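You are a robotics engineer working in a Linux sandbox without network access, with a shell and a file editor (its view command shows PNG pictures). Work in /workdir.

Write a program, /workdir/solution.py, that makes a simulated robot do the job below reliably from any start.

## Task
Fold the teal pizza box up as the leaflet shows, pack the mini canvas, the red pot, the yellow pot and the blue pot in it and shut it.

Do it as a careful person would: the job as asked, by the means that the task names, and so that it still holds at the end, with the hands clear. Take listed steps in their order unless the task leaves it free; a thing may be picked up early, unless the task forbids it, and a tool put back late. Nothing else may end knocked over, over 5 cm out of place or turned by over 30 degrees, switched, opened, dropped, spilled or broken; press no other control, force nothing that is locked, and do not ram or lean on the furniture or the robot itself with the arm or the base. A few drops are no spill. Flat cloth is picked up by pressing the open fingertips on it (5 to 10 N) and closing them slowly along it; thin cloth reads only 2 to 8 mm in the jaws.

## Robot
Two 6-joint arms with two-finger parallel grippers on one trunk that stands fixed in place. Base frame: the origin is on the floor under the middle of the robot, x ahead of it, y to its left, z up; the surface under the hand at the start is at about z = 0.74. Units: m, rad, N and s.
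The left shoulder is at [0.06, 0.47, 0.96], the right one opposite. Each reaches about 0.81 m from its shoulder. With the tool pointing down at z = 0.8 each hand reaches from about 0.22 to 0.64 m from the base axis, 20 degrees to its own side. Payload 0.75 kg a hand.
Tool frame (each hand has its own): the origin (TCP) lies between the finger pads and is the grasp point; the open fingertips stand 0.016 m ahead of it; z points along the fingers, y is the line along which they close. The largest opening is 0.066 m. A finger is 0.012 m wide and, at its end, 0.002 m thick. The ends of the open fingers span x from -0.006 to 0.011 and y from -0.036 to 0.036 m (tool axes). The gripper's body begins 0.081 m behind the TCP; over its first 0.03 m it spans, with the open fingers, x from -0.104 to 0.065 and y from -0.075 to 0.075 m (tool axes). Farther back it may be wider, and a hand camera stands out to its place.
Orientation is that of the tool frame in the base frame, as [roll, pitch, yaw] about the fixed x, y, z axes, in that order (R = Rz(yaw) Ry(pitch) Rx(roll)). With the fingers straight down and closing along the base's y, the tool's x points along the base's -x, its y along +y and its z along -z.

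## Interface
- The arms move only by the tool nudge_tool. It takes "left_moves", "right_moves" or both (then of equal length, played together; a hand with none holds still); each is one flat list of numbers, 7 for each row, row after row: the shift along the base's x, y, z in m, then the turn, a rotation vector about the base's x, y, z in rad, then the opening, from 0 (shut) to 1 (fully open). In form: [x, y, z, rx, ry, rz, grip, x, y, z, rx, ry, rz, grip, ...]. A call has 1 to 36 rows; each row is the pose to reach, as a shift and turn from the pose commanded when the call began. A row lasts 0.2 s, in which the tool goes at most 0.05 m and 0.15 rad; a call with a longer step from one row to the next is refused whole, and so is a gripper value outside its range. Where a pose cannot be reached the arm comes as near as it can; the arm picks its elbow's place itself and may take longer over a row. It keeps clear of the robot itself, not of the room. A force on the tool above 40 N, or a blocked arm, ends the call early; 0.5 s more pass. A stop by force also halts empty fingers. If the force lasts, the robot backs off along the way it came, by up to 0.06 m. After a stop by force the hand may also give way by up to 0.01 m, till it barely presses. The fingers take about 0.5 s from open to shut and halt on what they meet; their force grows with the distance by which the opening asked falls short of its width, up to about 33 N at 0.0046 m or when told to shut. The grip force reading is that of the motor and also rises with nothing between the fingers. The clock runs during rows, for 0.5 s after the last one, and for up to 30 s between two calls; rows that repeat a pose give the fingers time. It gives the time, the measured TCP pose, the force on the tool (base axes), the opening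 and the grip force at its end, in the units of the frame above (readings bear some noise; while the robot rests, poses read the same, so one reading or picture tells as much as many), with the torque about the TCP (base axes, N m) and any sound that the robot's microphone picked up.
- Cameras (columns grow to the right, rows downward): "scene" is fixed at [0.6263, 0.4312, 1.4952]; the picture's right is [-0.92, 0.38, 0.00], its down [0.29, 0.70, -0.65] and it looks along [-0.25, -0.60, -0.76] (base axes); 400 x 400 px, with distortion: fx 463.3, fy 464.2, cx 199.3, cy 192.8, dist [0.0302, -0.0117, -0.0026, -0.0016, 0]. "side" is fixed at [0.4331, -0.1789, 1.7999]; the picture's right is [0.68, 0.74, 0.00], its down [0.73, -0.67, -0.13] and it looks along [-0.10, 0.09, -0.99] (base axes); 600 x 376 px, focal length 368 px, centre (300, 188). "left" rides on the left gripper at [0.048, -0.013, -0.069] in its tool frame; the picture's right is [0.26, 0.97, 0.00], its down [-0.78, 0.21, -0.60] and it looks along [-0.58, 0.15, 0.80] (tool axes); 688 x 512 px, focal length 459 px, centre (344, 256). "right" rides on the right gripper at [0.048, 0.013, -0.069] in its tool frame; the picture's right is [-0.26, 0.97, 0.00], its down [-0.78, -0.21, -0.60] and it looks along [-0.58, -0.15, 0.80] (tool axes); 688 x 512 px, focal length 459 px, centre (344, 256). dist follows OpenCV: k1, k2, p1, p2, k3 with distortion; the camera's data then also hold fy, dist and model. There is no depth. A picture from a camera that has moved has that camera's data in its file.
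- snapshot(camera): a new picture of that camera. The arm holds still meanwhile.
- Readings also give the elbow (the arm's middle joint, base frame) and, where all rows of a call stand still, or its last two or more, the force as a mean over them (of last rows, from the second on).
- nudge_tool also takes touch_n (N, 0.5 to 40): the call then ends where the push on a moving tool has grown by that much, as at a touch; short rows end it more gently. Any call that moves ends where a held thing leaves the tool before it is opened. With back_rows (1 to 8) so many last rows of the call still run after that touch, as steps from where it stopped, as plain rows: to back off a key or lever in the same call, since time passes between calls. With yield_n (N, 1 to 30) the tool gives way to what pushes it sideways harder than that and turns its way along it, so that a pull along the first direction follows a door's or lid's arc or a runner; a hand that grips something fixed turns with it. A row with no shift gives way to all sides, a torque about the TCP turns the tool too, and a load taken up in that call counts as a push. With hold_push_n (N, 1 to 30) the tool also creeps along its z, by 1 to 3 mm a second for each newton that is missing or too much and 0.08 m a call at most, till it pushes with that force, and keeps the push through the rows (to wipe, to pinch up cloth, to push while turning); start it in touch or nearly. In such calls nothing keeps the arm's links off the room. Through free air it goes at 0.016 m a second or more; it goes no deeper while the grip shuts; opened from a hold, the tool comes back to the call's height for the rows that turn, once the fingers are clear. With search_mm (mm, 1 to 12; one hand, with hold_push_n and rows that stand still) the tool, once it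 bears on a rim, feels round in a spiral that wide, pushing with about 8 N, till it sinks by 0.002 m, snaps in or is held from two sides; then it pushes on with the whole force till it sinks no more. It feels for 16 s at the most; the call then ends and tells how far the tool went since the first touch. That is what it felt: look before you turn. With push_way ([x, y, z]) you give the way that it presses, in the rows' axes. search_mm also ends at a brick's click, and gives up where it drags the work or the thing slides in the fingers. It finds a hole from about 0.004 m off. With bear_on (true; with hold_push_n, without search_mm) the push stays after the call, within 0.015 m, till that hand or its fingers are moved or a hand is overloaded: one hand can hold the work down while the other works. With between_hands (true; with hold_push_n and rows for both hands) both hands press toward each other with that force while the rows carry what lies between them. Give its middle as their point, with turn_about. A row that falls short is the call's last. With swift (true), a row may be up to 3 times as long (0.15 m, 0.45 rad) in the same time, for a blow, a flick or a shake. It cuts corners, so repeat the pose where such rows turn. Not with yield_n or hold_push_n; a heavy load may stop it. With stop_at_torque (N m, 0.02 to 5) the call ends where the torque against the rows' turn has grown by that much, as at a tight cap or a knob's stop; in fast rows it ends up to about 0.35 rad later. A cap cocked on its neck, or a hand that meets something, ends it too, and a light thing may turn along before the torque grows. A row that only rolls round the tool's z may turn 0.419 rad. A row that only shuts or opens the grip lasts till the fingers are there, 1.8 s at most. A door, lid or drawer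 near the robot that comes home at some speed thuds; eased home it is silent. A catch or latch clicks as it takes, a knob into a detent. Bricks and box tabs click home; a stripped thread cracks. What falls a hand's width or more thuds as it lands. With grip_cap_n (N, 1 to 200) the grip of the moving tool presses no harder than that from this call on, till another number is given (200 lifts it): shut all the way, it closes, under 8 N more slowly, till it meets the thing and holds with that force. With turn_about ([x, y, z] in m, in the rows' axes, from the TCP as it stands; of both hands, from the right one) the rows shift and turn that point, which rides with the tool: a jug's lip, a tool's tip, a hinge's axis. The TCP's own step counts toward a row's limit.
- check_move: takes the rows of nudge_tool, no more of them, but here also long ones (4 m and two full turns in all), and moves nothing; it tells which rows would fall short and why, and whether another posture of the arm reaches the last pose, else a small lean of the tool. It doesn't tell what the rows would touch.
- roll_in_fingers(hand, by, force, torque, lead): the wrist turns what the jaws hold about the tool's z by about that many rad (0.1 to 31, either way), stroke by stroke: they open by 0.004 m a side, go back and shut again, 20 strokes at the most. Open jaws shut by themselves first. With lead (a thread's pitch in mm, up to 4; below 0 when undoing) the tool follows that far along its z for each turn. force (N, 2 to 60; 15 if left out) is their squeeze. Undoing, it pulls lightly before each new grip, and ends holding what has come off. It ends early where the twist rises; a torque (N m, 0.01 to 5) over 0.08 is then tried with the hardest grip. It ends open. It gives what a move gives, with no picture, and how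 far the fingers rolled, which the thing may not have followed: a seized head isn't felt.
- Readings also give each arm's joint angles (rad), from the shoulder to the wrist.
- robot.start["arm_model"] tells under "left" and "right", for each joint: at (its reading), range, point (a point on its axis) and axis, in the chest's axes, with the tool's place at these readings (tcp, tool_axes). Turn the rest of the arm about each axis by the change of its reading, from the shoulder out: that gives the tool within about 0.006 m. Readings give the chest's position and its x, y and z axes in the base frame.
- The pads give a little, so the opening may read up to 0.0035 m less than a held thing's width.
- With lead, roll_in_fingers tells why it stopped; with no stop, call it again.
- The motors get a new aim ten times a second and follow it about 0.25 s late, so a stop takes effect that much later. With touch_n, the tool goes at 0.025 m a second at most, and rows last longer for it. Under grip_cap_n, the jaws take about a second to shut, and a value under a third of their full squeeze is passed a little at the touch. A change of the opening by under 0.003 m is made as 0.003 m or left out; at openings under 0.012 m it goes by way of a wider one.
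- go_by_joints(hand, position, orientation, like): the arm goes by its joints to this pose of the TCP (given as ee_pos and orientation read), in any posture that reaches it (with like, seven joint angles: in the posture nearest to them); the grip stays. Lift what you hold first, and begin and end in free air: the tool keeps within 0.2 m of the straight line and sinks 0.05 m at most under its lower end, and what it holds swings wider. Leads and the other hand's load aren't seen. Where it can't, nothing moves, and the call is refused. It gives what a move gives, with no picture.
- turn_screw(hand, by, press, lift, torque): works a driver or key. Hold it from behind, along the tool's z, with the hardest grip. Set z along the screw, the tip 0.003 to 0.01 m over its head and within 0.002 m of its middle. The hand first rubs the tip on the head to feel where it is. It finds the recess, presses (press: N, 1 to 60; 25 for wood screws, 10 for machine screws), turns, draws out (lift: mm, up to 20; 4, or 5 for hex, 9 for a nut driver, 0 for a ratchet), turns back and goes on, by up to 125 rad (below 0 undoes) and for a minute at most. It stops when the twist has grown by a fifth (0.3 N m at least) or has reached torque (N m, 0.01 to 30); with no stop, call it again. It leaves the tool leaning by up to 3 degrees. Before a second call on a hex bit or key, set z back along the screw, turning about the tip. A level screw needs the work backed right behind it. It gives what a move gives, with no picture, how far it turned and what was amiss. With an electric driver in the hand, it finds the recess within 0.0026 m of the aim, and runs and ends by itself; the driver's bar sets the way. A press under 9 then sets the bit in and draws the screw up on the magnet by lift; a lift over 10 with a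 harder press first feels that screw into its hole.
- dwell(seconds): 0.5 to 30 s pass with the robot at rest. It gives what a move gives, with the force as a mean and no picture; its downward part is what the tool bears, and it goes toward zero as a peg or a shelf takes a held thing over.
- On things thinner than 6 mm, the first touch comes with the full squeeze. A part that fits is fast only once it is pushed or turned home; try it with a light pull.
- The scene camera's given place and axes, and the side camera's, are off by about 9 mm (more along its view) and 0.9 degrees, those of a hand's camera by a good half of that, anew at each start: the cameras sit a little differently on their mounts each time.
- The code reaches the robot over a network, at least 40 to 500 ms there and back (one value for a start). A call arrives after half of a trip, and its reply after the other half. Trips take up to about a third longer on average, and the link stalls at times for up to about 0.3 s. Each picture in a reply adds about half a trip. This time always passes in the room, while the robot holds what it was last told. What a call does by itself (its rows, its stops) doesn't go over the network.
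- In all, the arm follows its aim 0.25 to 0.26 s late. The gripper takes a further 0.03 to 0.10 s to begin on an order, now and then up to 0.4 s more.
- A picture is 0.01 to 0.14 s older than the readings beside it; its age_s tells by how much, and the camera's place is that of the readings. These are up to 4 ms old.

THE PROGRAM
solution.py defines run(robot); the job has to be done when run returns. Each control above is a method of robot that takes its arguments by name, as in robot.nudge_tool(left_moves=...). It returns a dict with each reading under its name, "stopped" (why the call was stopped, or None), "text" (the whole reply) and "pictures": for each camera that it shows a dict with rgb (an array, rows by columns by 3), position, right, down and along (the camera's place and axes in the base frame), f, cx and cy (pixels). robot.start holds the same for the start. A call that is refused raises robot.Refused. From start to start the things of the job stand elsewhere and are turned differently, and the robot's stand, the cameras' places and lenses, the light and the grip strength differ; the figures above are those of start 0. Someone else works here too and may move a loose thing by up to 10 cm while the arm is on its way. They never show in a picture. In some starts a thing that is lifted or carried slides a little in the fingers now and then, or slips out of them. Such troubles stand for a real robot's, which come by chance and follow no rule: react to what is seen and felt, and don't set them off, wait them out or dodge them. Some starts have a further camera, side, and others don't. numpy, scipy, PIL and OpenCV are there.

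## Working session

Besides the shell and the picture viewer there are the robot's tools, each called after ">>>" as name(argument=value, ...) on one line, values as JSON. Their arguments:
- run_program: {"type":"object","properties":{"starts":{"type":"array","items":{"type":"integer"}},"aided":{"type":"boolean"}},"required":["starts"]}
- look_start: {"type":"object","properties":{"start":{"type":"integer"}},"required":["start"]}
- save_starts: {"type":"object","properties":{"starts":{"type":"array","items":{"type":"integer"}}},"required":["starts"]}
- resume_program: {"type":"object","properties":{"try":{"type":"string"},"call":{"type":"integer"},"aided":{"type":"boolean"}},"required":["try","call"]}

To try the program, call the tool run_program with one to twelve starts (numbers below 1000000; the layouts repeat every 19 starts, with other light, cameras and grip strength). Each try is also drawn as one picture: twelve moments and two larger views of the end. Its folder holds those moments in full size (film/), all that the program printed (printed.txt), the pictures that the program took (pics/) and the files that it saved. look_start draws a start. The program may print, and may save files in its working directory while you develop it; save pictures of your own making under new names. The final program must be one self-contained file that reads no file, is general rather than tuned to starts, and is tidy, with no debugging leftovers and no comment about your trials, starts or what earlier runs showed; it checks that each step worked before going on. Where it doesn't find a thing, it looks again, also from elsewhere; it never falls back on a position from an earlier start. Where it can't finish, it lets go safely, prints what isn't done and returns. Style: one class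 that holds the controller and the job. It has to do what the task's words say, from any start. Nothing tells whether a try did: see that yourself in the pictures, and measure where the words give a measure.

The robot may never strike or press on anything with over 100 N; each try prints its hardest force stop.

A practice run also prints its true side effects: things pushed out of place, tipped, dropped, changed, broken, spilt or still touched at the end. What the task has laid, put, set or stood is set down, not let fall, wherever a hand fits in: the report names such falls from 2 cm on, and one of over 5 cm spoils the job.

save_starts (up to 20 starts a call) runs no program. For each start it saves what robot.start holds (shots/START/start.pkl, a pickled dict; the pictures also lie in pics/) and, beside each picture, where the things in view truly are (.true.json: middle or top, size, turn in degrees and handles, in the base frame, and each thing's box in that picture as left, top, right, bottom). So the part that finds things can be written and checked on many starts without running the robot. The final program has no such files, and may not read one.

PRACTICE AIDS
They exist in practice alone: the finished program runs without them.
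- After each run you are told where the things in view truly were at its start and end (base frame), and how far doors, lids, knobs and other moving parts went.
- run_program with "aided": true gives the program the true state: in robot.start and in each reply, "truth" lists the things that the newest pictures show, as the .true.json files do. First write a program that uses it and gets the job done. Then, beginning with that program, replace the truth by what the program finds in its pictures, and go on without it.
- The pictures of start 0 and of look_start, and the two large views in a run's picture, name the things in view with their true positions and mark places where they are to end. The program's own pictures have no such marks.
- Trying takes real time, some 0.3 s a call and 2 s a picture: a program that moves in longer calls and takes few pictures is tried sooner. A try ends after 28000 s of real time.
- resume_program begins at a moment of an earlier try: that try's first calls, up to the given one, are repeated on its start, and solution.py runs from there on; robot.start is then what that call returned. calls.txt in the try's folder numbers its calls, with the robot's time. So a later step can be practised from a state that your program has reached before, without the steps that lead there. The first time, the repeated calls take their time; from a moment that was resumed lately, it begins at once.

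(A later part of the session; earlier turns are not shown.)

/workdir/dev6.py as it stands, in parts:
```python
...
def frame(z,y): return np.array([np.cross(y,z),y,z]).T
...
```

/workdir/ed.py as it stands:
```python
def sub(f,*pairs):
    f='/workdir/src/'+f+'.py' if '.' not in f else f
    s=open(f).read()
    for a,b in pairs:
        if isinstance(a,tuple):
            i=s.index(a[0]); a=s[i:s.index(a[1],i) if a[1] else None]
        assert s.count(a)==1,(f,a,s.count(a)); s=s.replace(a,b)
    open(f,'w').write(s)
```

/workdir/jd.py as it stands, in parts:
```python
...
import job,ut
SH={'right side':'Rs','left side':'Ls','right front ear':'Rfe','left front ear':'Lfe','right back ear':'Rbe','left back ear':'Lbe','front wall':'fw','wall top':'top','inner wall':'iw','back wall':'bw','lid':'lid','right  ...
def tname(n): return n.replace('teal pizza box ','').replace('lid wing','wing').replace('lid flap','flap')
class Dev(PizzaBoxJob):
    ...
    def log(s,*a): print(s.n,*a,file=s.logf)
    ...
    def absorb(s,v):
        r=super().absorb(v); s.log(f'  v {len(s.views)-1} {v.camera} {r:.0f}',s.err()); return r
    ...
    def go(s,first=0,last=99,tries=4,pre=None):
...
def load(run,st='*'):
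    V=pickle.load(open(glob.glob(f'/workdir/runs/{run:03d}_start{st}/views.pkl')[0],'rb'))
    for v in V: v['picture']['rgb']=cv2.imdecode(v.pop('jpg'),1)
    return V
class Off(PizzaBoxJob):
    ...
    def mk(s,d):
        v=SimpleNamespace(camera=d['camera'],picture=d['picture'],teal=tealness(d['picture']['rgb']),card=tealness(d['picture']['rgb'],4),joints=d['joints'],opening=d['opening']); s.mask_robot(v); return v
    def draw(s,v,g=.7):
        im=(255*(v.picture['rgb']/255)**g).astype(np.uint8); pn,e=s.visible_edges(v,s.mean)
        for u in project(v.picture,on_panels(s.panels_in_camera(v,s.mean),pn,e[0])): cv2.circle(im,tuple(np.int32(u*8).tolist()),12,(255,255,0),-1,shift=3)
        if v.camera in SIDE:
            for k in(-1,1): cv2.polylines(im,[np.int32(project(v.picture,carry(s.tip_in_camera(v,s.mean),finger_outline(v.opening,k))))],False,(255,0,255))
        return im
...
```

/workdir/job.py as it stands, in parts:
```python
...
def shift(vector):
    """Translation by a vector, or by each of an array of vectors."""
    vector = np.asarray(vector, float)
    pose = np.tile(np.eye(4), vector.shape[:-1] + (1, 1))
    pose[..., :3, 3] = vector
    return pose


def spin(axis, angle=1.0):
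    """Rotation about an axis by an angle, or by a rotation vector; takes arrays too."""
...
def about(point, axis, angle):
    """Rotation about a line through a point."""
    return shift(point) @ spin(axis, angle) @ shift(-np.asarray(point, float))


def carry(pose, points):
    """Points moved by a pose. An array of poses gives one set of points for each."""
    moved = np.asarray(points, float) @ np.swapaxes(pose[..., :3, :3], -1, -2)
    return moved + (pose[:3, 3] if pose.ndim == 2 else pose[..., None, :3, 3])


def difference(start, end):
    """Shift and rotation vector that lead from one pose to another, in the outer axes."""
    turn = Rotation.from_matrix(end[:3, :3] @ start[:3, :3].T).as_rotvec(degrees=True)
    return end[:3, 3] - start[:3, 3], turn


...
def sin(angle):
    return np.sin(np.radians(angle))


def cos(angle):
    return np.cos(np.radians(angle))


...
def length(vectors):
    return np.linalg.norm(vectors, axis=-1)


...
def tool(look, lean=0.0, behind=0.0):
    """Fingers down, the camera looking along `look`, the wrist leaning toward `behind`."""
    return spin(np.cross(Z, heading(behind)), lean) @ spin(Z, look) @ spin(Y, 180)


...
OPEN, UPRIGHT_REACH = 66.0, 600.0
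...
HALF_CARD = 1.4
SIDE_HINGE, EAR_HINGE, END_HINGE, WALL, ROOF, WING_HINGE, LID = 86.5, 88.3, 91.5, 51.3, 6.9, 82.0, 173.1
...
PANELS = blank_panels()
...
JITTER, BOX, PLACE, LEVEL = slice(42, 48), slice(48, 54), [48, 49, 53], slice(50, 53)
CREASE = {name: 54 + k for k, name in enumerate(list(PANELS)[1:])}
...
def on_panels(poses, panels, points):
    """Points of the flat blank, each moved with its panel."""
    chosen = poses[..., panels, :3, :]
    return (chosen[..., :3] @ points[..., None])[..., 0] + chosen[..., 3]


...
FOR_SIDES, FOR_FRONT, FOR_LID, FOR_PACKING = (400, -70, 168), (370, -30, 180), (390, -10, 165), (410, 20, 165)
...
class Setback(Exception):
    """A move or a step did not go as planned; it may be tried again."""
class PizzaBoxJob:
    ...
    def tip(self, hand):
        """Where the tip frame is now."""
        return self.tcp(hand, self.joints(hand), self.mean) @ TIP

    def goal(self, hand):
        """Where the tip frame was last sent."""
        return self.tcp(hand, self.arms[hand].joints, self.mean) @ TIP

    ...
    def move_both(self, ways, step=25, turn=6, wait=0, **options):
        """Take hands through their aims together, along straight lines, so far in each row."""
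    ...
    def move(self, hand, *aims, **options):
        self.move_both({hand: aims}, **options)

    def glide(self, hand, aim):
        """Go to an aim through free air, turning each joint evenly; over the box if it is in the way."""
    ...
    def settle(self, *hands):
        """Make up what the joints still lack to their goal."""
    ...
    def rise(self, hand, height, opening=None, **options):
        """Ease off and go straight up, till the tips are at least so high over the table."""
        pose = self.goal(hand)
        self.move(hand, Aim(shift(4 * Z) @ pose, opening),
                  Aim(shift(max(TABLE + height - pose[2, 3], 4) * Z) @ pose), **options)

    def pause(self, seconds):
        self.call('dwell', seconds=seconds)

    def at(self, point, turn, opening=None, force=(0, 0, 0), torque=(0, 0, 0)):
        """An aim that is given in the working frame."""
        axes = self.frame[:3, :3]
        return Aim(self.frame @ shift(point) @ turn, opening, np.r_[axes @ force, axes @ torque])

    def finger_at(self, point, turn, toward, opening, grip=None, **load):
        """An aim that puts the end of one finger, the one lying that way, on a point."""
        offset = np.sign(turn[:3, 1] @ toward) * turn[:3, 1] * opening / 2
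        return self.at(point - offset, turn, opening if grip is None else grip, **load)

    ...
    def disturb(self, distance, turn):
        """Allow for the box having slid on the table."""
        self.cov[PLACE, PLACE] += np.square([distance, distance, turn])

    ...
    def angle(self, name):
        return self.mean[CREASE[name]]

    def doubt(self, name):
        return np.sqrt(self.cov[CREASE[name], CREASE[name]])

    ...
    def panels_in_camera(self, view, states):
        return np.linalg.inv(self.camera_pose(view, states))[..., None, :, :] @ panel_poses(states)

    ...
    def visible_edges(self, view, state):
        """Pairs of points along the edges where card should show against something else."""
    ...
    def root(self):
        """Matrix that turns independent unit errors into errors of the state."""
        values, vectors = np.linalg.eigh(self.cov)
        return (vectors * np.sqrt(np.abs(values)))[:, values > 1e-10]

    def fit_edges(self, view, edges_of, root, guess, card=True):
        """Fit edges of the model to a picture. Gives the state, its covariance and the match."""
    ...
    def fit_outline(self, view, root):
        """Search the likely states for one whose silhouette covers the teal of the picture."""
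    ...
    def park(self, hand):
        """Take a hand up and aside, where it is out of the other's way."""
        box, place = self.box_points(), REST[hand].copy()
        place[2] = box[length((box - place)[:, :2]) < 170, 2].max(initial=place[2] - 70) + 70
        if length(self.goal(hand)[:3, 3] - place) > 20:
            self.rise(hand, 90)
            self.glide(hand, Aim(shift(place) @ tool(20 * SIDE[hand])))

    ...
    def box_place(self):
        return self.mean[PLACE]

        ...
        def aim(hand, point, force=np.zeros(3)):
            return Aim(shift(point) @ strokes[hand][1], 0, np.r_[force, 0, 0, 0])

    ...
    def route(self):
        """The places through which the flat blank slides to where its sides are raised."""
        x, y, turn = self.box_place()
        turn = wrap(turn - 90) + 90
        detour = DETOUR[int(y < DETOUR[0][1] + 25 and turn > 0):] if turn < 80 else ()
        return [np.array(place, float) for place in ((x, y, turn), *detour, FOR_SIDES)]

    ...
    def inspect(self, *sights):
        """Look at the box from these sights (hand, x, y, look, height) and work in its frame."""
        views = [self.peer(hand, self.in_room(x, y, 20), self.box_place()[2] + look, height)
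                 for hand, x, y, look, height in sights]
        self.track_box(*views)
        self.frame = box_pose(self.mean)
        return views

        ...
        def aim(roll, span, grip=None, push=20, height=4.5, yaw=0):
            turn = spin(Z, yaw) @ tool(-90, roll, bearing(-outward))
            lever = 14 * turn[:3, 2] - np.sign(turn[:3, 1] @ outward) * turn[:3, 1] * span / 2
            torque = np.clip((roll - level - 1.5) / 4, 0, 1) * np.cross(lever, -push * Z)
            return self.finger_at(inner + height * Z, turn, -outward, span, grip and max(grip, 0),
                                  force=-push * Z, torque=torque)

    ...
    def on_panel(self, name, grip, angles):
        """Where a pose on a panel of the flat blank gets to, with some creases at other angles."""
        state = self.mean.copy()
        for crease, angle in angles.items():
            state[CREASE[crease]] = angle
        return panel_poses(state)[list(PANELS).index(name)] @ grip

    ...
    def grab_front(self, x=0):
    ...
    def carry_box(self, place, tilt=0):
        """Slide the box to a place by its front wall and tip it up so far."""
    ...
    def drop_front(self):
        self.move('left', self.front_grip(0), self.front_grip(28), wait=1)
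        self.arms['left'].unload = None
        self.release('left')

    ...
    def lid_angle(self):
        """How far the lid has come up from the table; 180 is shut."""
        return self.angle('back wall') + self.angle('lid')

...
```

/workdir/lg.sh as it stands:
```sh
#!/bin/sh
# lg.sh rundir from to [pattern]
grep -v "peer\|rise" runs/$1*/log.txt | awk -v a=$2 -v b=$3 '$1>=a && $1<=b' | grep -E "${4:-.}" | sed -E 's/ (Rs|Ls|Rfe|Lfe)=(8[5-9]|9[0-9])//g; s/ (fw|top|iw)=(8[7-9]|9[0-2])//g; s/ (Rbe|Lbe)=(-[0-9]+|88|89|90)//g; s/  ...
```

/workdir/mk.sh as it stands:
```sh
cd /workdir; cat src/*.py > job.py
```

```bash
cd /workdir; cat > t2.py <<'E'
from jd import *
V=load(80,137); o=Off()
for a in (55,61):
  for order in ((0,1),(1,0)):
    o.mean,o.cov=V[a+1]['mean'].copy(),V[a+1]['cov'].copy()
    vs=[o.mk(V[a+k]) for k in order]
    r=[o.absorb(v) for v in vs]; t=V[a+1]['truth']['teal pizza box']
    print(a,order,np.round(r),(o.box_place()-np.r_[np.array(t['centre'][:2])*1000,t['yaw']]).round(1),round(o.angle('flap')),round(o.lid_angle()))
E
python t2.py; W=170 ./lg.sh 080_start147 84 136 | grep -v "glide\|settle" | cut -c1-175; sed -n '/def drag/,$p' src/e_things.py
```

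```text
55 (0, 1) [229.   0.] [-1.5 -0.9 -3.9] -20 38
55 (1, 0) [  0. 229.] [-1.5 -0.9 -3.9] -20 38
61 (0, 1) [229.   0.] [-1.3 -0.9 -4.2] -20 38
61 (1, 0) [  0. 229.] [-1.3 -0.9 -4.2] -20 38
84 v 24 right 141 e(5,-1,0.5,t-0) 
89 drag:1333 l[444 -90 746] e[0 -1 2] o0.0/24 r[311 -346 744] e[-2 -2 0] o0.0/0 | 386,-242,24 
90 drag:1335 l[299 -101 742] e[-14 -2 -1] o0.0/25 r[421 -367 744] e[3 -2 0] o0.0/0 | 395,-237,68 
91 drag:1338 l[308 -102 812] e[-6 -3 0] o0.0/24 r[417 -367 811] e[-1 -2 -2] o0.0/0 | 397,-237,67 
96 v 25 right 172 e(5,-0,0.6,t-0) 
101 drag:1333 l[332 -88 745] e[-3 0 1] o0.0/24 r[412 -366 744] e[-2 -3 0] o0.3/0 | 397,-237,67 
102 !! None ["left hand out of reach, approached as far as the arm can: row 8 (row 8: the arm would meet the robot's body; short by 0.005 m and 0.0 rad)"]
102 drag:1335 l[275 -120 743] e[0 0 0] o0.0/24 r[445 -357 744] e[0 0 0] o0.0/0 | 391,-236,84 
102 SETBACK left hand out of reach, approached as far as the arm can: row 8 (row 8: the arm would meet the robot's body; short by 0.005 m and 0.0 rad) ['fold_sides:1559',
103 <lambda>:1978 l[270 -125 746] e[-6 -6 3] o15.8/0 | 391,-235,84 
104 <lambda>:1979 l[247 -106 765] e[-25 2 -21] o16.0/0 | 391,-235,84 
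108 <lambda>:1978 r[449 -354 744] e[2 2 -1] o16.0/0 | 393,-234,84 
109 <lambda>:1979 r[448 -352 783] e[1 3 -6] o16.3/0 | 393,-234,84 
117 drag:1333 l[330 -89 744] e[-6 -1 0] o0.0/21 r[412 -365 744] e[-2 -1 0] o0.0/10 | 393,-234,84 
118 !! None ["left hand out of reach, approached as far as the arm can: row 8 (row 8: the arm would meet the robot's body; short by 0.006 m and 0.0 rad)"]
118 drag:1335 l[276 -120 743] e[0 0 0] o0.0/20 r[445 -357 744] e[0 0 0] o0.0/10 | 388,-235,100 
118 SETBACK left hand out of reach, approached as far as the arm can: row 8 (row 8: the arm would meet the robot's body; short by 0.006 m and 0.0 rad) ['fold_sides:1559',
119 <lambda>:1978 l[270 -124 745] e[-6 -4 2] o16.0/0 | 388,-234,101 
120 <lambda>:1979 l[248 -106 764] e[-26 2 -23] o16.0/0 | 388,-234,101 
124 <lambda>:1978 r[452 -355 744] e[4 0 0] o16.0/0 | 391,-230,101 
125 <lambda>:1979 r[449 -353 780] e[2 3 -9] o16.0/0 | 392,-230,101 
133 drag:1333 l[332 -86 742] e[-4 3 -2] o0.0/0 r[413 -367 741] e[-2 -4 -3] o0.0/12 | 391,-230,101 
134 !! stopped in row 5 (right hand): the force on the tool passed its limit at 40 N (the readings are from after the stop); the commanded pose is now the measured one []
134 drag:1335 l[311 -98 741] e[0 0 0] o0.0/0 r[413 -368 742] e[0 0 0] o0.0/0 | 391,-229,101 
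134 SETBACK stopped in row 5 (right hand): the force on the tool passed its limit at 40 N (the readings are from after the stop); the commanded pose is now the measured o
135 <lambda>:1978 l[320 -97 743] e[9 1 2] o15.8/0 | 391,-229,101 
136 <lambda>:1979 l[317 -82 781] e[10 6 -4] o16.0/0 | 391,-229,101 
    def drag(self, strokes, push):
        """Press shut fingertips on something and draw it along their paths."""
        def aim(hand, point, force=np.zeros(3)):
            return Aim(shift(point) @ strokes[hand][1], 0, np.r_[force, 0, 0, 0])

        for hand, (path, _) in strokes.items():
            if len(strokes) == 1:
                self.make_room(hand, path.mean(0))
            self.rise(hand, 70)
        for hand in sorted(strokes, key=lambda hand: length(self.goal(hand)[:3, 3] - REST[hand]), reverse=True):
            self.glide(hand, aim(hand, strokes[hand][0][0] + 50 * Z))
        self.move_both({hand: [aim(hand, path[0] + 8 * Z), aim(hand, path[0] + Z, -push * Z)]
                        for hand, (path, _) in strokes.items()}, step=12, grip_cap_n=10)
        self.move_both({hand: [aim(hand, end + Z, push * (0.5 * (end - start) / length(end - start) - Z))
                               for start, end in zip(path, path[1:])]
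                        for hand, (path, _) in strokes.items()}, step=10)
        self.move_both({hand: [aim(hand, path[-1] + Z, -push * Z), aim(hand, path[-1] + 5 * Z),
                               aim(hand, path[-1] + 70 * Z)] for hand, (path, _) in strokes.items()})

    def route(self):
        """The places through which the flat blank slides to where its sides are raised."""
        x, y, turn = self.box_place()
        turn = wrap(turn - 90) + 90
        detour = DETOUR[int(y < DETOUR[0][1] + 25 and turn > 0):] if turn < 80 else ()
        return [np.array(place, float) for place in ((x, y, turn), *detour, FOR_SIDES)]

    def plan_stroke(self, start, end):
        """Paths for fingertips that bring the blank nearer to a place, and where it will then be."""
        handles = HANDLES if self.angle('left side') + self.angle('right side') < 10 else HANDLES[abs(HANDLES[:, 0]) < 50]
        for part in np.array([1, 0.6, 0.3]) * min(1, 45 / (abs(end[2] - start[2]) + 1e-6)):
            route = np.linspace(start, start + 1.08 * part * (end - start), 5)
            paths = np.swapaxes(carry(laid(route), handles + 2 * HALF_CARD * Z), 0, 1)
            paths = [path for path in paths if all(inside(PRESSABLE, point) for point in path)]
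            strokes = {hand: [(path, self.leaning(hand, path, 20 * SIDE[hand])) for path in paths] for hand in SIDE}
            pairs = [{'left': left, 'right': right} for left in strokes['left'] for right in strokes['right']
                     if left[1] is not None and right[1] is not None
                     and (left[0] - right[0])[:, 1].min() > 130 and length(left[0][0] - right[0][0]) > 250]
            if pairs:
                return max(pairs, key=lambda pair: length(pair['left'][0][0] - pair['right'][0][0])
                           - 400 * sum(1 + turn[2, 2] for _, turn in pair.values())), start + part * (end - start)
        middle = self.blank_middle() + HALF_CARD * Z
        hand = min(SIDE, key=lambda hand: length(SHOULDER[hand] - middle))
        slide = (end - start) * (1, 1, 0) + (0.1, 0, 0)
        path = middle + np.outer((0, 1), slide * min(1, 80 / length(slide)))
        turn = self.leaning(hand, path, 20 * SIDE[hand])
        if turn is None:
            raise Setback('no hand reaches the blank')
        return {hand: (path, turn)}, start + path[1] - path[0]

    def slide_blank(self):
        """Slide and turn the flat blank to where its sides are raised."""
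        for stroke in range(14):
            start, end, *_ = self.route()
            lack, ease = start - FOR_SIDES, 1 + max(stroke - 6, 0) / 6
            if length(lack[:2]) < 14 * ease and abs(lack[2]) < 5 * ease:
                return
            strokes, reached = self.plan_stroke(start, end)
            self.drag(strokes, 8)
            self.disturb(12, 3 + abs(reached[2] - start[2]) / 6)
            self.mean[PLACE] = reached
            self.park('left')
            self.track_box(self.peer('right', self.blank_middle(), 30, 190))
        raise Setback('the blank does not slide into place')
```

```bash
cd /workdir; grep -n "PRESSABLE\|^BEAM\|^AIRSPACE\|^HANDLES\|^DETOUR\|^REST\|^LID_STATES\|^BESIDE\|^BACK_OFF\|^FLAP_GRIP" -A1 src/a_head.py | cut -c1-200; sed -n '/^def within_hand/,/^def /p;/^def tool/,/^def /p' src/a_head.py; grep -h "robot's body" runs/0[6-8]*/log.txt | grep '!!' | wc -l; grep -l "robot's body" runs/0[6-8]*/log.txt; grep -h "drag:" runs/07[6-9]*/log.txt runs/080*/log.txt | grep -oE "[lr]\[ *[0-9]+ +-?[0-9]+ +74[0-9]\]" | tr -d '[]' | sed -E 's/^([lr])/\1 /' | sort -k2 -n | head -12
```

```text
147:BEAM = [np.vstack([np.linspace((195, -600, 835), (195, 600, 835), 40),
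148-                   np.linspace((x, 600, z), (x, -600, z), 40)]) for x, z in ((-200, 835), (195, 785))]
--
150:REST = {hand: np.array([310.0, -270.0 * side, 970.0]) for hand, side in SIDE.items()}
151-# Where the tips may hover: in front of the robot's beam and short of the back of the table.
152:AIRSPACE = [(260, 450), (540, 450), (540, -220), (350, -420), (260, -420)]
153-
--
453:DETOUR = (395, -240, 25), (395, -240, 92)
454-# The part of the room that is table however the robot stands to it.
--
457:PRESSABLE = [(285, -420), (285, -12), (500, 165), (570, 165), (570, -230), (390, -420)]
458-# Views that cover the table: the hand, the point it looks at and the way it looks.
--
463:HANDLES = np.array([(side * x, y, 0.0) for side in (-1, 1) for x, y in (
464-    (45, -175), (112, -118), (112, -60), (112, 0), (112, 60), (112, 118), (35, 117), (103, 240), (40, 336))])
--
467:FLAP_GRIP = jaws(328 * Y, -Y, Z)
468:BACK_OFF, OVER_WALL, OVER_THINGS = 80.0, 62.0, 33.0
469-# The area round the open lid in which a hand can't get down to the table.
470:BESIDE_LID = np.mgrid[-150:151:15, 120:331:15, 0:1].reshape(3, -1).T
471-# A point at which a hand may set a thing down, looking that way; the lower its cost, the better.
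--
474:LID_STATES = [{'back wall': wall, 'lid': lid, 'flap': flap}
475-              for wall, lid, flap in ((54, 10, 70), (54, 50, 72), (84, 78, 88), (88, 93, 86))]
def tool(look, lean=0.0, behind=0.0):
    """Fingers down, the camera looking along `look`, the wrist leaning toward `behind`."""
    return spin(np.cross(Z, heading(behind)), lean) @ spin(Z, look) @ spin(Y, 180)


def jaws(point, pointing, closing):
def within_hand(points, opening, margin):
    """Which of these points of the tip frame lie within a margin of the fingers or the gripper."""
    x, y, depth = np.moveaxis(points * (1, 1, -1), -1, 0)
    fingers = (depth > -margin) & (abs(x) < 6 + depth / 4 + margin) & (abs(y) < opening / 2 + 0.42 * depth + margin)
    body = (depth > 95 - margin) & (abs(x + 23) < 85 + margin) & (abs(y) < 75 + margin)
    return (fingers & (depth < 95) | body) & (depth < 260)


def finger_outline(opening, side):
3
runs/066_start90/log.txt
runs/080_start147/log.txt
l  275 -120  743
l  276 -120  743
l 280 -42 744
l 280 -42 745
r  283 -374  742
r  288 -322  742
r  291 -373  742
r  291 -374  742
r  291 -376  743
r  293 -369  743
r  293 -392  742
r  298 -406  742
```

```bash
cd /workdir; cat > t2.py <<'E'
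from jd import *
V=load(80,137); o=Off()
a=56
o.mean,o.cov=V[a]['mean'].copy(),V[a]['cov'].copy()
v=o.mk(V[a]); root=o.root()
print(np.sqrt(np.diag(o.cov))[BOX].round(1),{k:(round(o.angle(k)),round(o.doubt(k),1)) for k in('back wall','lid','flap','right wing','left wing')})
print({k:round(V[a]['truth'][k]['now']) for k in('back wall','lid','flap','right wing','left wing')})
def edges_of(state):
    panels, ends = o.visible_edges(v, state)
    def place(states): return on_panels(o.panels_in_camera(v, states)[..., None, :, :, :], panels, ends)
    return place, np.hypot(1.5 * v.picture['f'] / length(place(state)[0]), 1.5)
for g in (np.zeros(root.shape[1]), o.fit_outline(v, root)):
    f=o.fit_edges(v,edges_of,root,g); print(f.matched,f.share,f.surprise)
m=o.mean; o.mean=f.mean; A=o.draw(v); o.mean=m
a=54; o.mean,o.cov=V[a]['mean'].copy(),V[a]['cov'].copy(); v=o.mk(V[a]); print(o.absorb(v),{k:(round(o.angle(k)),round(o.doubt(k),1)) for k in('back wall','lid','flap','right wing','left wing')}); B=o.draw(v)
cv2.imwrite('v/a.png',np.hstack([A,B])[...,::-1])
E
python t2.py
```

```text
[4.7 4.9 0.3 0.1 0.1 1.5] {'back wall': (41, np.float64(0.7)), 'lid': (-2, np.float64(0.7)), 'flap': (-20, np.float64(2.6)), 'right wing': (85, np.float64(5.0)), 'left wing': (84, np.float64(1.3))}
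{'back wall': 34, 'lid': -2, 'flap': -20, 'right wing': 87, 'left wing': 85}
78 0.38613861386138615 2.3148747679613404
103 0.4557522123893805 3.1706161760729623
140.26639344262296 {'back wall': (41, np.float64(0.7)), 'lid': (-3, np.float64(0.8)), 'flap': (-35, np.float64(3.3)), 'right wing': (86, np.float64(5.0)), 'left wing': (87, np.float64(1.5))}
```

View /workdir/v/a.png

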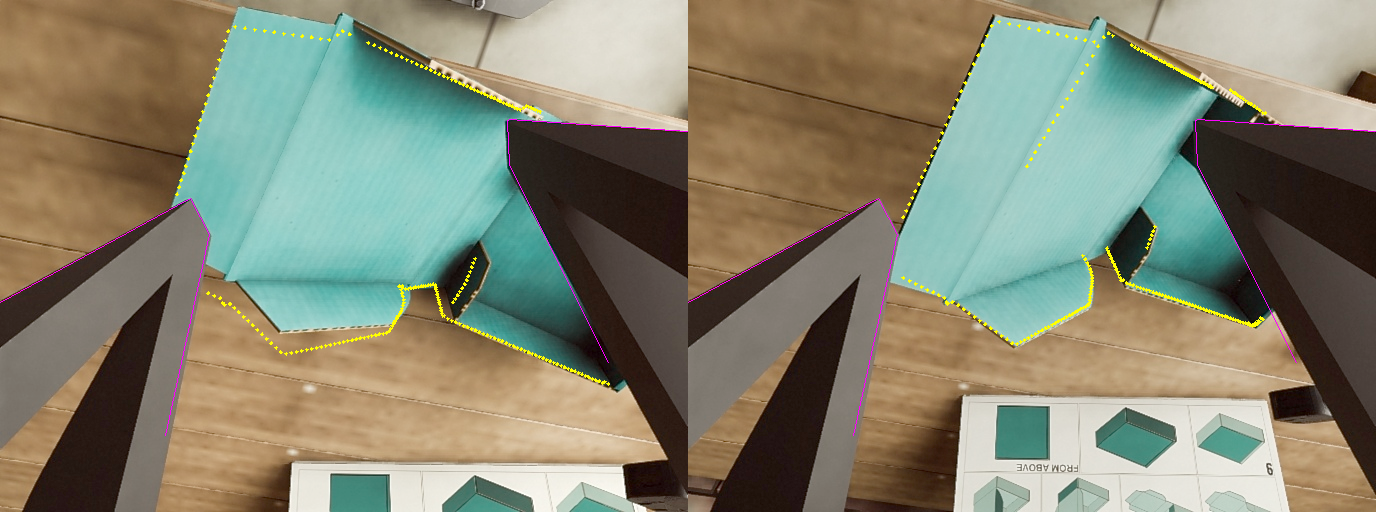

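```bash
cd /workdir; cp -r src v/src_080; cat > e1.py <<'E'
from ed import sub
sub('c_see',('''    def expect(self, angles, spread):''','''    def slacken(self, names, spread):
        """Allow for these creases having given a little."""
        for name in names:
            self.cov[CREASE[name], CREASE[name]] += spread ** 2

    def expect(self, angles, spread):'''))
sub('f_fold',('''        self.park('right')
        target = self.on_panel('lid', shift(250 * Y), {})[:3, 3]
''','''        self.park('right')
        self.slacken(LID_CREASES, 4)
        target = self.on_panel('lid', shift(250 * Y), {})[:3, 3]
'''))
sub('a_head',('''LID_STATES = ''','''LID_CREASES = 'back wall', 'lid', 'flap'
LID_STATES = '''))
sub('e_things',(('''        self.move_both({hand: [aim(hand, end + Z, push''','''    def route('''),'''        try:
            self.move_both({hand: [aim(hand, end + Z, push * (0.5 * (end - start) / length(end - start) - Z))
                                   for start, end in zip(path, path[1:])]
                            for hand, (path, _) in strokes.items()}, step=10)
        except Setback:  # a stroke that is cut short still does some good
            for hand in strokes:
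                self.rise(hand, 70)
        else:
            self.move_both({hand: [aim(hand, path[-1] + Z, -push * Z), aim(hand, path[-1] + 5 * Z),
                                   aim(hand, path[-1] + 70 * Z)] for hand, (path, _) in strokes.items()})

'''))
sub('g_end',(('''    def shut(self):''','''    # --------------------------------------------------------------------------- the job'''),'''    def lid_finger(self, angle, push=0, room=0):
        """The aim at which a right finger bears on the outside of the lid, with the lid so far up."""
        reach = np.interp(angle, (20, 45, 70, 90, 110, 130), (162, 158, 150, 130, 100, 85))
        lean = np.interp(angle, (45, 70, 90, 110, 130), (58, 50, 38, 30, 25))
        wall = about(END_HINGE * Y + HALF_CARD * Z, X, min(angle, 90))
        lid = wall @ about((END_HINGE + WALL) * Y + HALF_CARD * Z, X, max(angle - 90, 0))
        point = carry(lid, (0, END_HINGE + WALL + reach, HALF_CARD - 2 - room))
        return self.finger_at(point, tool(180, lean, 90), -Y, np.interp(angle, (95, 130), (OPEN, 0)),
                              force=push * lid[:3, 2])

    def flap_finger(self, y, height, push=0, press=0):
        """The aim at which the shut left fingers point at the flap from the front."""
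        return self.at((0, y, height), tool(180, 56, 270), 0, force=(0, push, -press))

    def bring_lid_over(self):
        """Push the lid nearly shut with the right hand while the left one holds the front wall down."""
        ajar = self.lid_angle() > 100
        self.park('right')
        self.glide('left', self.flap_finger(-135, 85))
        self.move('left', self.flap_finger(-86, 64), self.flap_finger(-86, 55, press=8), step=10)
        self.arms['left'].busy, self.suspicions = True, LID_STATES
        if ajar:
            self.glide('right', self.lid_finger(130, room=60))
        else:
            under = self.lid_finger(20)
            self.glide('right', under._replace(pose=self.frame @ shift((0, 50, 90)) @ np.linalg.inv(self.frame) @ under.pose))
            self.move('right', self.lid_finger(20, room=0)._replace(pose=shift(self.frame[:3, :3] @ (0, 64, 23)) @ under.pose), under)
            self.move('right', *(self.lid_finger(angle, 1) for angle in (45, 70, 90, 110)), step=12)
        self.move('right', self.lid_finger(130, 1), self.lid_finger(145, 2), self.lid_finger(156, 3), step=12)

    def tuck_flap(self):
        """Push the flap in at its middle, and keep it in while the lid goes down."""
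        self.move('left', self.flap_finger(-86, 61), self.flap_finger(-125, 70), self.flap_finger(-125, 118), step=15)
        self.move('left', self.flap_finger(-90, 106), step=12)
        self.move_both({'left': [self.flap_finger(-72, 90, 2), self.flap_finger(-75, 72, 2), self.flap_finger(-79, 60, 2)],
                        'right': [self.lid_finger(159, 3), self.lid_finger(166, 5), self.lid_finger(172, 7)]}, step=6)
        self.move('right', self.lid_finger(177, 10), step=5, wait=2)
        self.move('left', self.flap_finger(-110, 64), self.flap_finger(-140, 90), step=10)
        self.arms['left'].busy = False

    def shut(self):
        self.slacken(LID_CREASES, 4)
        self.inspect(('right', 0, 90, -120, 170), ('left', 0, -80, 130, 130))
        if self.lid_angle() < 100:
            self.grab_front()
            self.carry_box(FOR_LID)
            self.drop_front()
            self.inspect(('right', 0, 150, -120, 200), ('left', 0, -60, 130, 140))
        if self.lid_angle() < 165:
            self.bring_lid_over()
            self.tuck_flap()
        else:
            self.park('left')
            self.glide('right', self.lid_finger(165, room=50))
        self.suspicions = LID_STATES
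        self.move('right', self.lid_finger(180, 10), step=5, wait=2)
        self.pause(7)
        self.move('right', self.lid_finger(180, room=2), self.lid_finger(180, room=60), step=10)
        self.expect({'back wall': 89, 'lid': 92, 'flap': 86}, 3)
        self.disturb(5, 2)
        self.inspect(('right', 0, 0, -120, 180), ('left', 0, -40, 110, 150))
        if abs(self.lid_angle() - 181) > 5:
            raise Setback('the lid is not shut')

'''),('''                self.disturb(8, 4)
''','''                self.disturb(8, 4)
                self.slacken([name for name in CREASE if abs(self.angle(name)) > 10], 3)
'''))
sub('g_end',(('''            under = self.lid_finger(20)''','''            self.move('right', *(self.lid_finger(angle, 1) for angle in (45'''),'''            self.glide('right', self.finger_at((0, 331, 202), tool(180, 45, 90), -Y, OPEN))
            self.move('right', self.finger_at((0, 356, 97), tool(180, 58, 90), -Y, OPEN), self.lid_finger(20))
'''))
sub('a_head',('((54, 10, 70), (54, 50, 72), (84, 78, 88), (88, 93, 86))','((54, 10, 70), (54, 50, 72), (82, 60, 60), (84, 78, 88), (88, 93, 86))'))
E
python e1.py; sh mk.sh; python - <<'E'
import sys; sys.path.insert(0,'/workdir')
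from job import *
def old(angle,reach):
    wall = about(END_HINGE * Y + HALF_CARD * Z, X, min(angle, 90))
    return carry(wall,(0, END_HINGE + WALL + reach, HALF_CARD - 2)).round()
print(old(40,260),old(20,230),old(20,162))
E
grep -n "STEP 4\|set_side\|hold" runs/080_start133/log.txt | cut -c1-60 | head -20
```

```text
[  0. 331. 200.] [  0. 357.  96.] [  0. 293.  72.]
104:132 STEP 4 making room t=223 wall=308 cpu=11 | 285,-173,
205:255   m hold:1400 l[  -2 -172   12] e[-2  0  0] o65.9/0 
206:257   m hold:1402 l[   2 -172    5] e[ 2  0 -1] o65.2/0 
207:259   m set_side:1542 l[   2 -172    5] e[ 2  0 -1] o65.
208:261   m set_side:1544 l[   2 -172    5] e[ 2  0 -1] o65.
209:262   m pause:set_side | 407,-75,163 Rs=64 Ls=145 Lfe=-2
210:263   m set_side:1547 l[   3 -172    5] e[ 3  0 -1] o65.
212:266   m set_side:1542 l[   2 -173    5] e[ 2 -1 -1] o65.
213:268   m set_side:1544 l[   1 -175    4] e[ 1 -3 -1] o65.
214:269   m pause:set_side | 425,-73,168 Rs=142 Ls=86 Rfe=-1
215:270   m set_side:1547 l[   1 -176    4] e[ 1 -4 -2] o65.
239:306   m hold:1400 r[ -1 122  13] e[-1  2  1] o65.9/0 | 3
240:308   m hold:1402 r[ -1 119   6] e[-1 -1  0] o65.8/0 | 3
284:367   m hold:1400 r[ 1 57 13] e[1 2 1] o65.9/0 | 372,-39
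285:369   m hold:1402 r[ 1 53  7] e[ 1 -2  1] o65.9/0 | 372,
324:412   m hold:1400 r[ 0 54 13] e[ 0 -1  1] o65.9/0 | 372,
325:414   m hold:1402 r[ 2 54  7] e[ 2 -1  1] o65.9/0 | 372,
371:463   m hold:1400 r[ 0 55 13] e[0 0 1] o65.9/0 | 371,-38
372:465   m hold:1402 r[ 0 53  7] e[ 0 -2  1] o65.9/0 | 371,
```

```bash
cd /workdir; cat > solution.py <<'E'
import os,sys,re; sys.path.insert(0,'/workdir')
os.environ['OMP_NUM_THREADS']=os.environ['OPENBLAS_NUM_THREADS']='1'
import exp
def run(robot): getattr(exp,'e'+re.search(r'start(\d+)',os.getcwd()).group(1))(robot)
E
cp solution.py stub.py
cat > exp.py <<'E'
from jd import *
cv2.setNumThreads(1)
def e138(robot): Dev(robot,(80,138,582)).go(16,16,1)
def side(s,name,press=7,lead=0,twist=0,hold=20):
    hand, outward = 'right', PANELS[name].outward
    def aim(angle, push=0, press=0, room=0):
        along, normal = outward * cos(angle) + Z * sin(angle), Z * cos(angle) - outward * sin(angle)
        reach = np.interp(angle, (65, 100, 152), (38, 43, 37+lead))
        point = (outward * (SIDE_HINGE + (WALL - reach) * max(cos(angle), 0)) + 25 * Y + HALF_CARD * Z + reach * along - (2 + room) * normal)
        return s.finger_at(point, tool(-90), outward, OPEN, force=push * normal - press * Z)
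    start = aim(57, room=8)
    s.glide(hand, start._replace(pose=shift(70 * Z) @ start.pose)); s.move(hand, start); s.settle(hand)
    def ly():
        d=difference(s.goal('left'),s.tip('left')); s.log('   ly',(s.frame[:3,:3].T@d[1]).round(1),'T',np.round(s.reading['left_torque'],2),'Fr',np.round(s.frame[:3,:3].T@s.reading['right_wrist_force'],1))
    ly()
    for angle in np.linspace(65, 152, 8):
        s.move(hand, aim(angle, np.interp(angle, (65, 110), (0, 3)), np.interp(angle, (127, 152), (0, press))), step=15); ly()
    s.pause(9); ly()
    s.move(hand, *(aim(angle, np.interp(angle, (85, 125), (0, 3))) for angle in (135, 118, 101, 85)), aim(70, room=5), step=20); ly()
def e133(robot):
    s=Dev(robot,(80,133,264)); s.go(5,5,1,pre=lambda: side(s,'right side',13))
E
python -c "
import pickle;S=pickle.load(open('runs/080_start133/states.pkl','rb'));print(264 in S)"
```

```text
True
```

>>> resume_program(try="080_start133", call=264, aided=true)

```text
start 133: the program ran to its end; ended at 509 s after 17 calls; force stops 0; side effects: none; picture: runs/081_start133/film.png
truly, at the start (base frame, m): teal pizza box middle [0.285, -0.173, 0.741], turned 147.0 degrees; mini canvas middle [0.594, -0.101, 0.749], turned 26.0 degrees; teal pizza box inside top [0.284, -0.174, 0.743], turned 147.0 degrees; red pot middle [0.593, 0.11, 0.75], turned -42.0 degrees; yellow pot middle [0.407, 0.128, 0.75], turned 27.0 degrees; blue pot middle [0.509, 0.05, 0.75], turned -168.0 degrees; teal pizza box right front ear middle [0.256, -0.013, 0.741], turned to -0.0 degrees (shut 90.0, open 0.0); teal pizza box left side middle [0.378, -0.235, 0.741], turned to 0.0 degrees (shut 90.0, open 0.0); teal pizza box front wall middle [0.349, -0.075, 0.741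], turned to -0.0 degrees (shut 90.0, open 0.0); teal pizza box inner wall middle [0.381, -0.027, 0.741], turned to 0.0 degrees (shut 90.0, open 0.0); teal pizza box back wall middle [0.22, -0.271, 0.741], turned to -0.0 degrees (shut 90.0, open 0.0); teal pizza box right side middle [0.191, -0.111, 0.741], turned to 0.0 degrees (shut 90.0, open 0.0); teal pizza box wall top middle [0.365, -0.051, 0.741], turned to -0.0 degrees (shut 90.0, open 0.0); teal pizza box left front ear middle [0.443, -0.136, 0.741], turned to -0.0 degrees (shut 90.0, open 0.0); teal pizza box left back ear middle [0.314, -0.332, 0.741], turned to 0.0 degrees (shut 90.0, open 0.0); teal pizza box lid middle [0.159, -0.365, 0.741], turned to 0.0 degrees (shut 90.0, open 0.0)
truly, at the end (base frame, m): teal pizza box middle [0.424, -0.072, 0.742], turned 168.0 degrees; mini canvas middle [0.616, -0.121, 0.749], turned -59.0 degrees; teal pizza box inside top [0.424, -0.073, 0.743], turned 168.0 degrees; red pot middle [0.593, 0.11, 0.75], turned -42.0 degrees; yellow pot middle [0.522, 0.167, 0.75], turned 39.0 degrees; blue pot middle [0.581, 0.178, 0.75], turned -154.0 degrees; teal pizza box right back ear middle [0.31, -0.167, 0.767], turned to -8.4 degrees (shut 90.0, open 0.0); teal pizza box right lid wing middle [0.278, -0.279, 0.742], turned to 0.1 degrees (shut 90.0, open 0.0); teal pizza box lid middle [0.378, -0.296, 0.741], turned to 0.0 degrees (shut 90.0, open 0.0); teal pizza box back wall middle [0.401, -0.187, 0.742], turned to -0.0 degrees (shut 90.0, open 0.0); teal pizza box lid flap middle [0.357, -0.401, 0.742], turned to 0.0 degrees (shut 90.0, open 0.0); teal pizza box left back ear middle [0.491, -0.204, 0.767], turned to -7.6 degrees (shut 90.0, open 0.0); teal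 pizza box left lid wing middle [0.477, -0.32, 0.742], turned to 0.1 degrees (shut 90.0, open 0.0); teal pizza box right front ear middle [0.358, 0.062, 0.767], turned to -8.3 degrees (shut 90.0, open 0.0); teal pizza box right side middle [0.338, -0.054, 0.767], turned to 86.2 degrees (shut 90.0, open 0.0); teal pizza box inner wall middle [0.46, 0.099, 0.741], turned to 0.2 degrees (shut 90.0, open 0.0)
truly, parts that move: teal pizza box right front ear turns from 90 (shut) to 0 (open) degrees: -0 at the start, -21 to -0 on the way, -8.3 at the end; teal pizza box left side turns from 90 (shut) to 0 (open) degrees: 0 at the start, 0 to 145.3 on the way, 85.8 at the end; teal pizza box front wall turns from 90 (shut) to 0 (open) degrees: -0 at the start, -0.6 to 0.5 on the way, 0 at the end; teal pizza box inner wall turns from 90 (shut) to 0 (open) degrees: 0 at the start, -0.5 to 1.1 on the way, 0.2 at the end; teal pizza box back wall turns from 90 (shut) to 0 (open) degrees: -0 at the start, -1.9 to 0.4 on the way, -0 at the end; teal pizza box right side turns from 90 (shut) to 0 (open) degrees: 0 at the start, 0 to 145.5 on the way, 86.2 at the end; teal pizza box wall top turns from 90 (shut) to 0 (open) degrees: -0 at the start, -0.5 to 0.8 on the way, -0.2 at the end; teal pizza box left front ear turns from 90 (shut) to 0 (open) degrees: -0 at the start, -20.3 to -0 on the way, -7.2 at the end
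[] | 424,-72,168 Rs=86 Ls=86 Rfe=-8 Lbe=-8
```

>>> resume_program(try="080_start138", call=582, aided=true)

```text
start 138: the program ran to its end; ended at 1129 s after 43 calls; force stops 1, the hardest at 40 N; side effects: none; picture: runs/082_start138/film.png
truly, at the start (base frame, m): teal pizza box middle [0.48, -0.018, 0.741], turned -160.0 degrees; mini canvas middle [0.558, 0.223, 0.749], turned -177.0 degrees; teal pizza box inside top [0.481, -0.019, 0.743], turned -160.0 degrees; red pot middle [0.631, 0.282, 0.75], turned 92.0 degrees; yellow pot middle [0.459, 0.271, 0.75], turned -7.0 degrees; blue pot middle [0.39, 0.257, 0.75], turned 52.0 degrees; teal pizza box right side middle [0.375, -0.057, 0.741], turned to 0.0 degrees (shut 90.0, open 0.0); teal pizza box right front ear middle [0.334, 0.053, 0.741], turned to -0.0 degrees (shut 90.0, open 0.0); teal pizza box right back ear middle [0.416, -0.166, 0.741], turned to 0.0 degrees (shut 90.0, open 0.0); teal pizza box front wall middle [0.439, 0.092, 0.741], turned to -0.0 degrees (shut 90.0, open 0.0); teal pizza box inner wall middle [0.419, 0.146, 0.741], turned to 0.0 degrees (shut 90.0, open 0.0); teal pizza box wall top middle [0.429, 0.119, 0.741], turned to -0.0 degrees (shut 90.0, open 0.0); teal pizza box back wall middle [0.521, -0.128, 0.741], turned to -0.0 degrees (shut 90.0, open 0.0); teal pizza box left side middle [0.586, 0.022, 0.741], turned to 0.0 degrees (shut 90.0, open 0.0); teal pizza box right lid wing middle [0.466, -0.271, 0.741], turned to 0.0 degrees (shut 90.0, open 0.0); teal pizza box left front ear middle [0.544, 0.132, 0.741], turned to -0.0 degrees (shut 90.0, open 0.0)
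truly, at the end (base frame, m): teal pizza box middle [0.387, -0.024, 0.741], turned 165.0 degrees; mini canvas middle [0.352, -0.047, 0.752], turned 165.0 degrees; teal pizza box inside top [0.386, -0.026, 0.743], turned 165.0 degrees; red pot middle [0.413, -0.062, 0.753], turned 20.0 degrees; yellow pot middle [0.429, 0.004, 0.753], turned -85.0 degrees; blue pot middle [0.363, 0.026, 0.753], turned -20.0 degrees; teal pizza box lid flap middle [0.359, -0.129, 0.958], turned to 70.0 degrees (shut 90.0, open 0.0); teal pizza box lid middle [0.354, -0.148, 0.865], turned to 44.2 degrees (shut 90.0, open 0.0); teal pizza box right lid wing middle [0.279, -0.108, 0.868], turned to 86.5 degrees (shut 90.0, open 0.0); teal pizza box left lid wing middle [0.44, -0.149, 0.868], turned to 87.6 degrees (shut 90.0, open 0.0); teal pizza box back wall middle [0.359, -0.13, 0.76], turned to 45.6 degrees (shut 90.0, open 0.0); teal pizza box right back ear middle [0.308, -0.096, 0.767], turned to 88.3 degrees (shut 90.0, open 0.0); teal pizza box left back ear middle [0.421, -0.125, 0.767], turned to 88.4 degrees (shut 90.0, open 0.0); teal pizza box right front ear middle [0.353, 0.076, 0.767], turned to 89.6 degrees (shut 90.0, open 0.0); teal pizza box wall top middle [0.409, 0.061, 0.793], turned to 89.1 degrees (shut 90.0, open 0.0); teal pizza box front wall middle [0.41, 0.064, 0.767], turned to 89.4 degrees (shut 90.0, open 0.0)
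truly, parts that move: teal pizza box right side turns from 90 (shut) to 0 (open) degrees: 0 at the start, 0 to 146 on the way, 89.2 at the end; teal pizza box right front ear turns from 90 (shut) to 0 (open) degrees: -0 at the start, -22.5 to 149.8 on the way, 89.6 at the end; teal pizza box right back ear turns from 90 (shut) to 0 (open) degrees: 0 at the start, -22.9 to 149.3 on the way, 88.3 at the end; teal pizza box front wall turns from 90 (shut) to 0 (open) degrees: -0 at the start, -0.1 to 90.7 on the way, 89.4 at the end; teal pizza box inner wall turns from 90 (shut) to 0 (open) degrees: 0 at the start, 0 to 109.1 on the way, 90.1 at the end; teal pizza box wall top turns from 90 (shut) to 0 (open) degrees: -0 at the start, -0.6 to 97.9 on the way, 89.1 at the end; teal pizza box back wall turns from 90 (shut) to 0 (open) degrees: -0 at the start, -1 to 90.5 on the way, 45.6 at the end; teal pizza box left side turns from 90 (shut) to 0 (open) degrees: 0 at the start, 0 to 145.3 on the way, 89.3 at the end
FAILED 16 ['16:615:stopped in row 4 (right hand): the force on the to'] | 387,-24,165 Rfe=90 Rbe=88 Lbe=88 fw=89 top=89 bw=46 lid=44 Rw=86 Lw=88 flap=70
```

```bash
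cd /workdir; ls runs | tail -2; W=170 ./lg.sh 081_start133 0 999 | sed 's/ o6[0-9.]*\/[0-9]*//g'; W=170 ./lg.sh 082_start138 0 999 | grep -v "glide\|settle\| v "
```

```text
081_start133
082_start138
266 side:12 l[2 -173 5] e[2 -1 -1] r[92 27 28] e[2 2 0] | 405,-75,163 Rs=64 Lfe=-7
267 ly [-3.5 1.5 -3.7] T [0.14 0.91 0.19] Fr [4.3 9.7 2.6]
268 side:17 l[2 -173 5] e[2 -1 -1] r[79 26 32] e[2 1 -3] | 405,-75,163 Rs=68 Lfe=-7
268 ly [-3.5 1.5 -3.7] T [0.16 0.87 0.16] Fr [1.7 0.3 -6. ]
269 side:17 l[2 -173 5] e[2 -1 -1] r[67 27 37] e[0 2 -3] | 405,-75,163 Rs=82 Lfe=-7
269 ly [-3.5 1.5 -3.7] T [0.18 0.91 0.19] Fr [1.7 0.4 -5.1]
270 side:17 l[2 -174 5] e[2 -2 -1] r[54 26 43] e[-1 1 0] | 409,-74,164 Lfe=-7 bw=-2
270 ly [-3.5 1.5 -3.6] T [0.15 0.94 0.23] Fr [7.9 8.4 -0.1]
271 side:17 l[2 -174 5] e[2 -2 -1] r[39 28 44] e[-7 3 1] | 418,-74,166 Rs=101 Lfe=-7 bw=-2
271 ly [-3.5 1.5 -3.5] T [0.12 0.9 0.23] Fr [7.6 10. 1.7]
272 side:17 l[1 -175 4] e[1 -3 -1] r[30 29 40] e[-8 4 0] | 424,-73,168 Rs=106 Lfe=-7
272 ly [-3.6 1.5 -3.5] T [0.12 0.88 0.26] Fr [8.1 8.9 2.8]
273 side:17 l[1 -175 4] e[1 -3 -1] r[23 29 36] e[-8 4 2] | 424,-73,168 Rs=118 Lfe=-7
273 ly [-3.6 1.5 -3.5] T [0.18 0.91 0.19] Fr [8.9 9.8 5.3]
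274 side:17 l[1 -175 4] e[1 -3 -1] r[19 29 25] e[-7 4 -2] | 424,-73,168 Rs=135 Lfe=-7
274 ly [-3.6 1.5 -3.5] T [0.21 0.93 0.2 ] Fr [6.6 8.9 9.3]
275 side:17 l[1 -175 4] e[1 -3 -1] r[19 28 22] e[-3 3 1] | 424,-73,168 Rs=139 Rfe=-5 Lfe=-7
275 ly [-3.6 1.5 -3.5] T [0.21 0.94 0.1 ] Fr [7.5 9.1 21.2]
276 pause:side | 424,-73,168 Rs=146 Rfe=-21 Lfe=-7
276 ly [-3.7 1.6 -3.5] T [0.18 0.87 0.16] Fr [3.5 1.8 16.6]
277 side:19 l[1 -176 4] e[1 -4 -1] r[79 24 34] e[1 -1 -1] | 425,-73,168 Rfe=-8 Lfe=-7
277 ly [-3.7 1.6 -3.5] T [0.19 0.9 0.19] Fr [-5.2 -11.1 -4.9]
277 STEP 5 raising the sides t=498 wall=48 cpu=1 | 425,-73,168 Rfe=-8 Lfe=-7 e(-17,-1,-3.3,t0) Rs-22 Ls-22 Rfe+8 Lfe+7 Lbe+8
592 grab_front:1772 l[-1 -88 22] e[-1 0 0] o41.1/0 | 410,22,165 lid=8 Rw=86 flap=70
593 clamp:1423 l[-1 -87 21] e[-1 1 -1] o8.4/22 | 410,19,165 iw=93 lid=8 Rw=86 flap=70
594 carry_box:1798 l[0 -87 20] e[0 1 -2] o8.4/23 | 410,19,165 iw=93 lid=8 Rw=86 flap=70
595 carry_box:1798 l[1 -89 20] e[1 -1 -2] o8.4/22 | 389,-8,165 iw=93 lid=8 Rw=86 flap=70
596 drop_front:1804 l[-1 -87 21] e[-1 1 -1] o27.6/0 | 389,-8,165 top=86 iw=93 lid=8 Rw=86 flap=70
607 bring_lid_over:1954 l[4 -87 55] e[4 -1 0] o0.0/0 | 389,-8,165 lid=8 Rw=86 flap=70
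609 bring_lid_over:1960 l[4 -87 56] e[4 -1 1] o0.0/0 r[1 310 44] e[1 0 0] o66.0/0 | 389,-8,165 lid=8 Lw=88 flap=70
610 bring_lid_over:1961 l[4 -87 55] e[4 -1 0] o0.0/0 r[1 74 139] e[1 -2 2] o37.2/0 | 389,-8,165 bw=90 lid=20 Rw=86 Lw=87 flap=70
611 bring_lid_over:1962 l[4 -87 55] e[4 -1 0] o0.0/0 r[0 14 89] e[0 -1 0] o0.0/26 | 389,-8,165 bw=90 lid=65 Rw=87 Lw=88 flap=69
612 tuck_flap:1966 l[1 -126 115] e[1 -1 -3] o0.0/1 | 389,-8,165 bw=90 lid=65 Rw=87 Lw=88 flap=69
613 tuck_flap:1967 l[1 -91 106] e[1 -1 0] o0.0/1 | 389,-8,165 bw=90 lid=65 Rw=87 Lw=88 flap=70
614 tuck_flap:1968 l[-3 -79 64] e[-3 0 4] o0.0/1 r[0 7 78] e[0 0 12] o0.0/25 | 387,-22,165 lid=75 Rw=88 Lw=88 flap=85
615 !! stopped in row 4 (right hand): the force on the tool passed its limit at 40 N (the readings are from after the stop); the commanded pose is now the measured one []
615 tuck_flap:1970 l[-4 -82 64] e[0 0 0] o0.0/1 r[0 3 81] e[0 0 0] o0.0/0 | 388,-20,165 lid=75 Rw=88 Lw=88 flap=85
615 SETBACK stopped in row 4 (right hand): the force on the tool passed its limit at 40 N (the readings are from after the stop); the commanded pose is now the measured o
616 <lambda>:2005 l[-4 -82 64] e[0 0 0] o0.0/0 r[0 3 81] e[1 0 1] o15.9/0 | 388,-21,165 lid=80 Rw=88 Lw=88 flap=77
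617 <lambda>:2006 l[-4 -82 64] e[0 0 0] o0.0/0 r[1 27 114] e[1 4 -7] o15.9/0 | 388,-21,165 bw=86 lid=80 Rw=88 Lw=88 flap=77
621 <lambda>:2005 l[-4 -82 64] e[0 0 0] o15.9/0 | 387,-24,165 lid=78 Rw=88 Lw=88 flap=78
622 <lambda>:2006 l[-2 -119 86] e[2 1 -3] o15.9/0 | 387,-24,165 lid=44 Rw=86 flap=70
```

```bash
cd /workdir; cat > e1.py <<'E'
from ed import sub
sub('g_end',(('''    def flap_finger(''','''    def bring_lid_over('''),'''    def flap_finger(self, y, height, lean=44, push=0, press=0):
        """The aim at which the shut left fingers point at the flap from the front."""
        return self.at((0, y, height), tool(180, lean, 270), 0, force=(0, push, -press))

'''),('''        self.glide('left', self.flap_finger(-135, 85))
        self.move('left', self.flap_finger(-86, 64), self.flap_finger(-86, 55, press=8), step=10)
''','''        self.glide('left', self.flap_finger(-135, 85, 56))
        self.move('left', self.flap_finger(-86, 64, 56), self.flap_finger(-86, 55, 56, press=8), step=10)
'''),(('''    def tuck_flap(''','''    def shut('''),'''    def tuck_flap(self):
        """Push the flap in by its edge, and let it slide down the finger into the box."""
        self.move('left', self.flap_finger(-86, 61, 56), self.flap_finger(-125, 70, 56), self.flap_finger(-118, 98), step=15)
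        for y, height, angle, push in ((-96, 96, 156, 3), (-72, 82, 160, 3), (-75, 59, 167, 4), (-77, 59, 175, 4)):
            self.move_both({'left': [self.flap_finger(y, height, push=1.5)], 'right': [self.lid_finger(angle, push)]}, step=6)
        self.move('left', self.flap_finger(-110, 62), self.flap_finger(-140, 90), step=10)
        self.arms['left'].busy = False

'''))
E
python e1.py; sh mk.sh; cat >> exp.py <<'E'
def e138(robot):
    s=Dev(robot,(82,138,611))
    def f():
        s.tuck_flap(); s.move('right', s.lid_finger(180, 10), step=5, wait=2); s.pause(7); s.move('right', s.lid_finger(180, room=2), s.lid_finger(180, room=60), step=10)
    s.go(16,16,1,pre=f)
def e133(robot):
    s=Dev(robot,(80,133,264))
    def f():
        for r in (0,-1,-2,-3,1,0,-1,-2):
            s.move('left',s.at((0,-172,3.5+4.8*sin(25)),spin(Y,r)@tool(90,25,270),OPEN,force=-20*Z))
            d=difference(s.goal('left'),s.tip('left')); s.log('   ly',r,(s.frame[:3,:3].T@d[1]).round(1),'T',np.round(s.frame[:3,:3].T@s.reading['left_torque'],2))
    s.go(5,5,1,pre=f)
E
```

```text
(no output)
```

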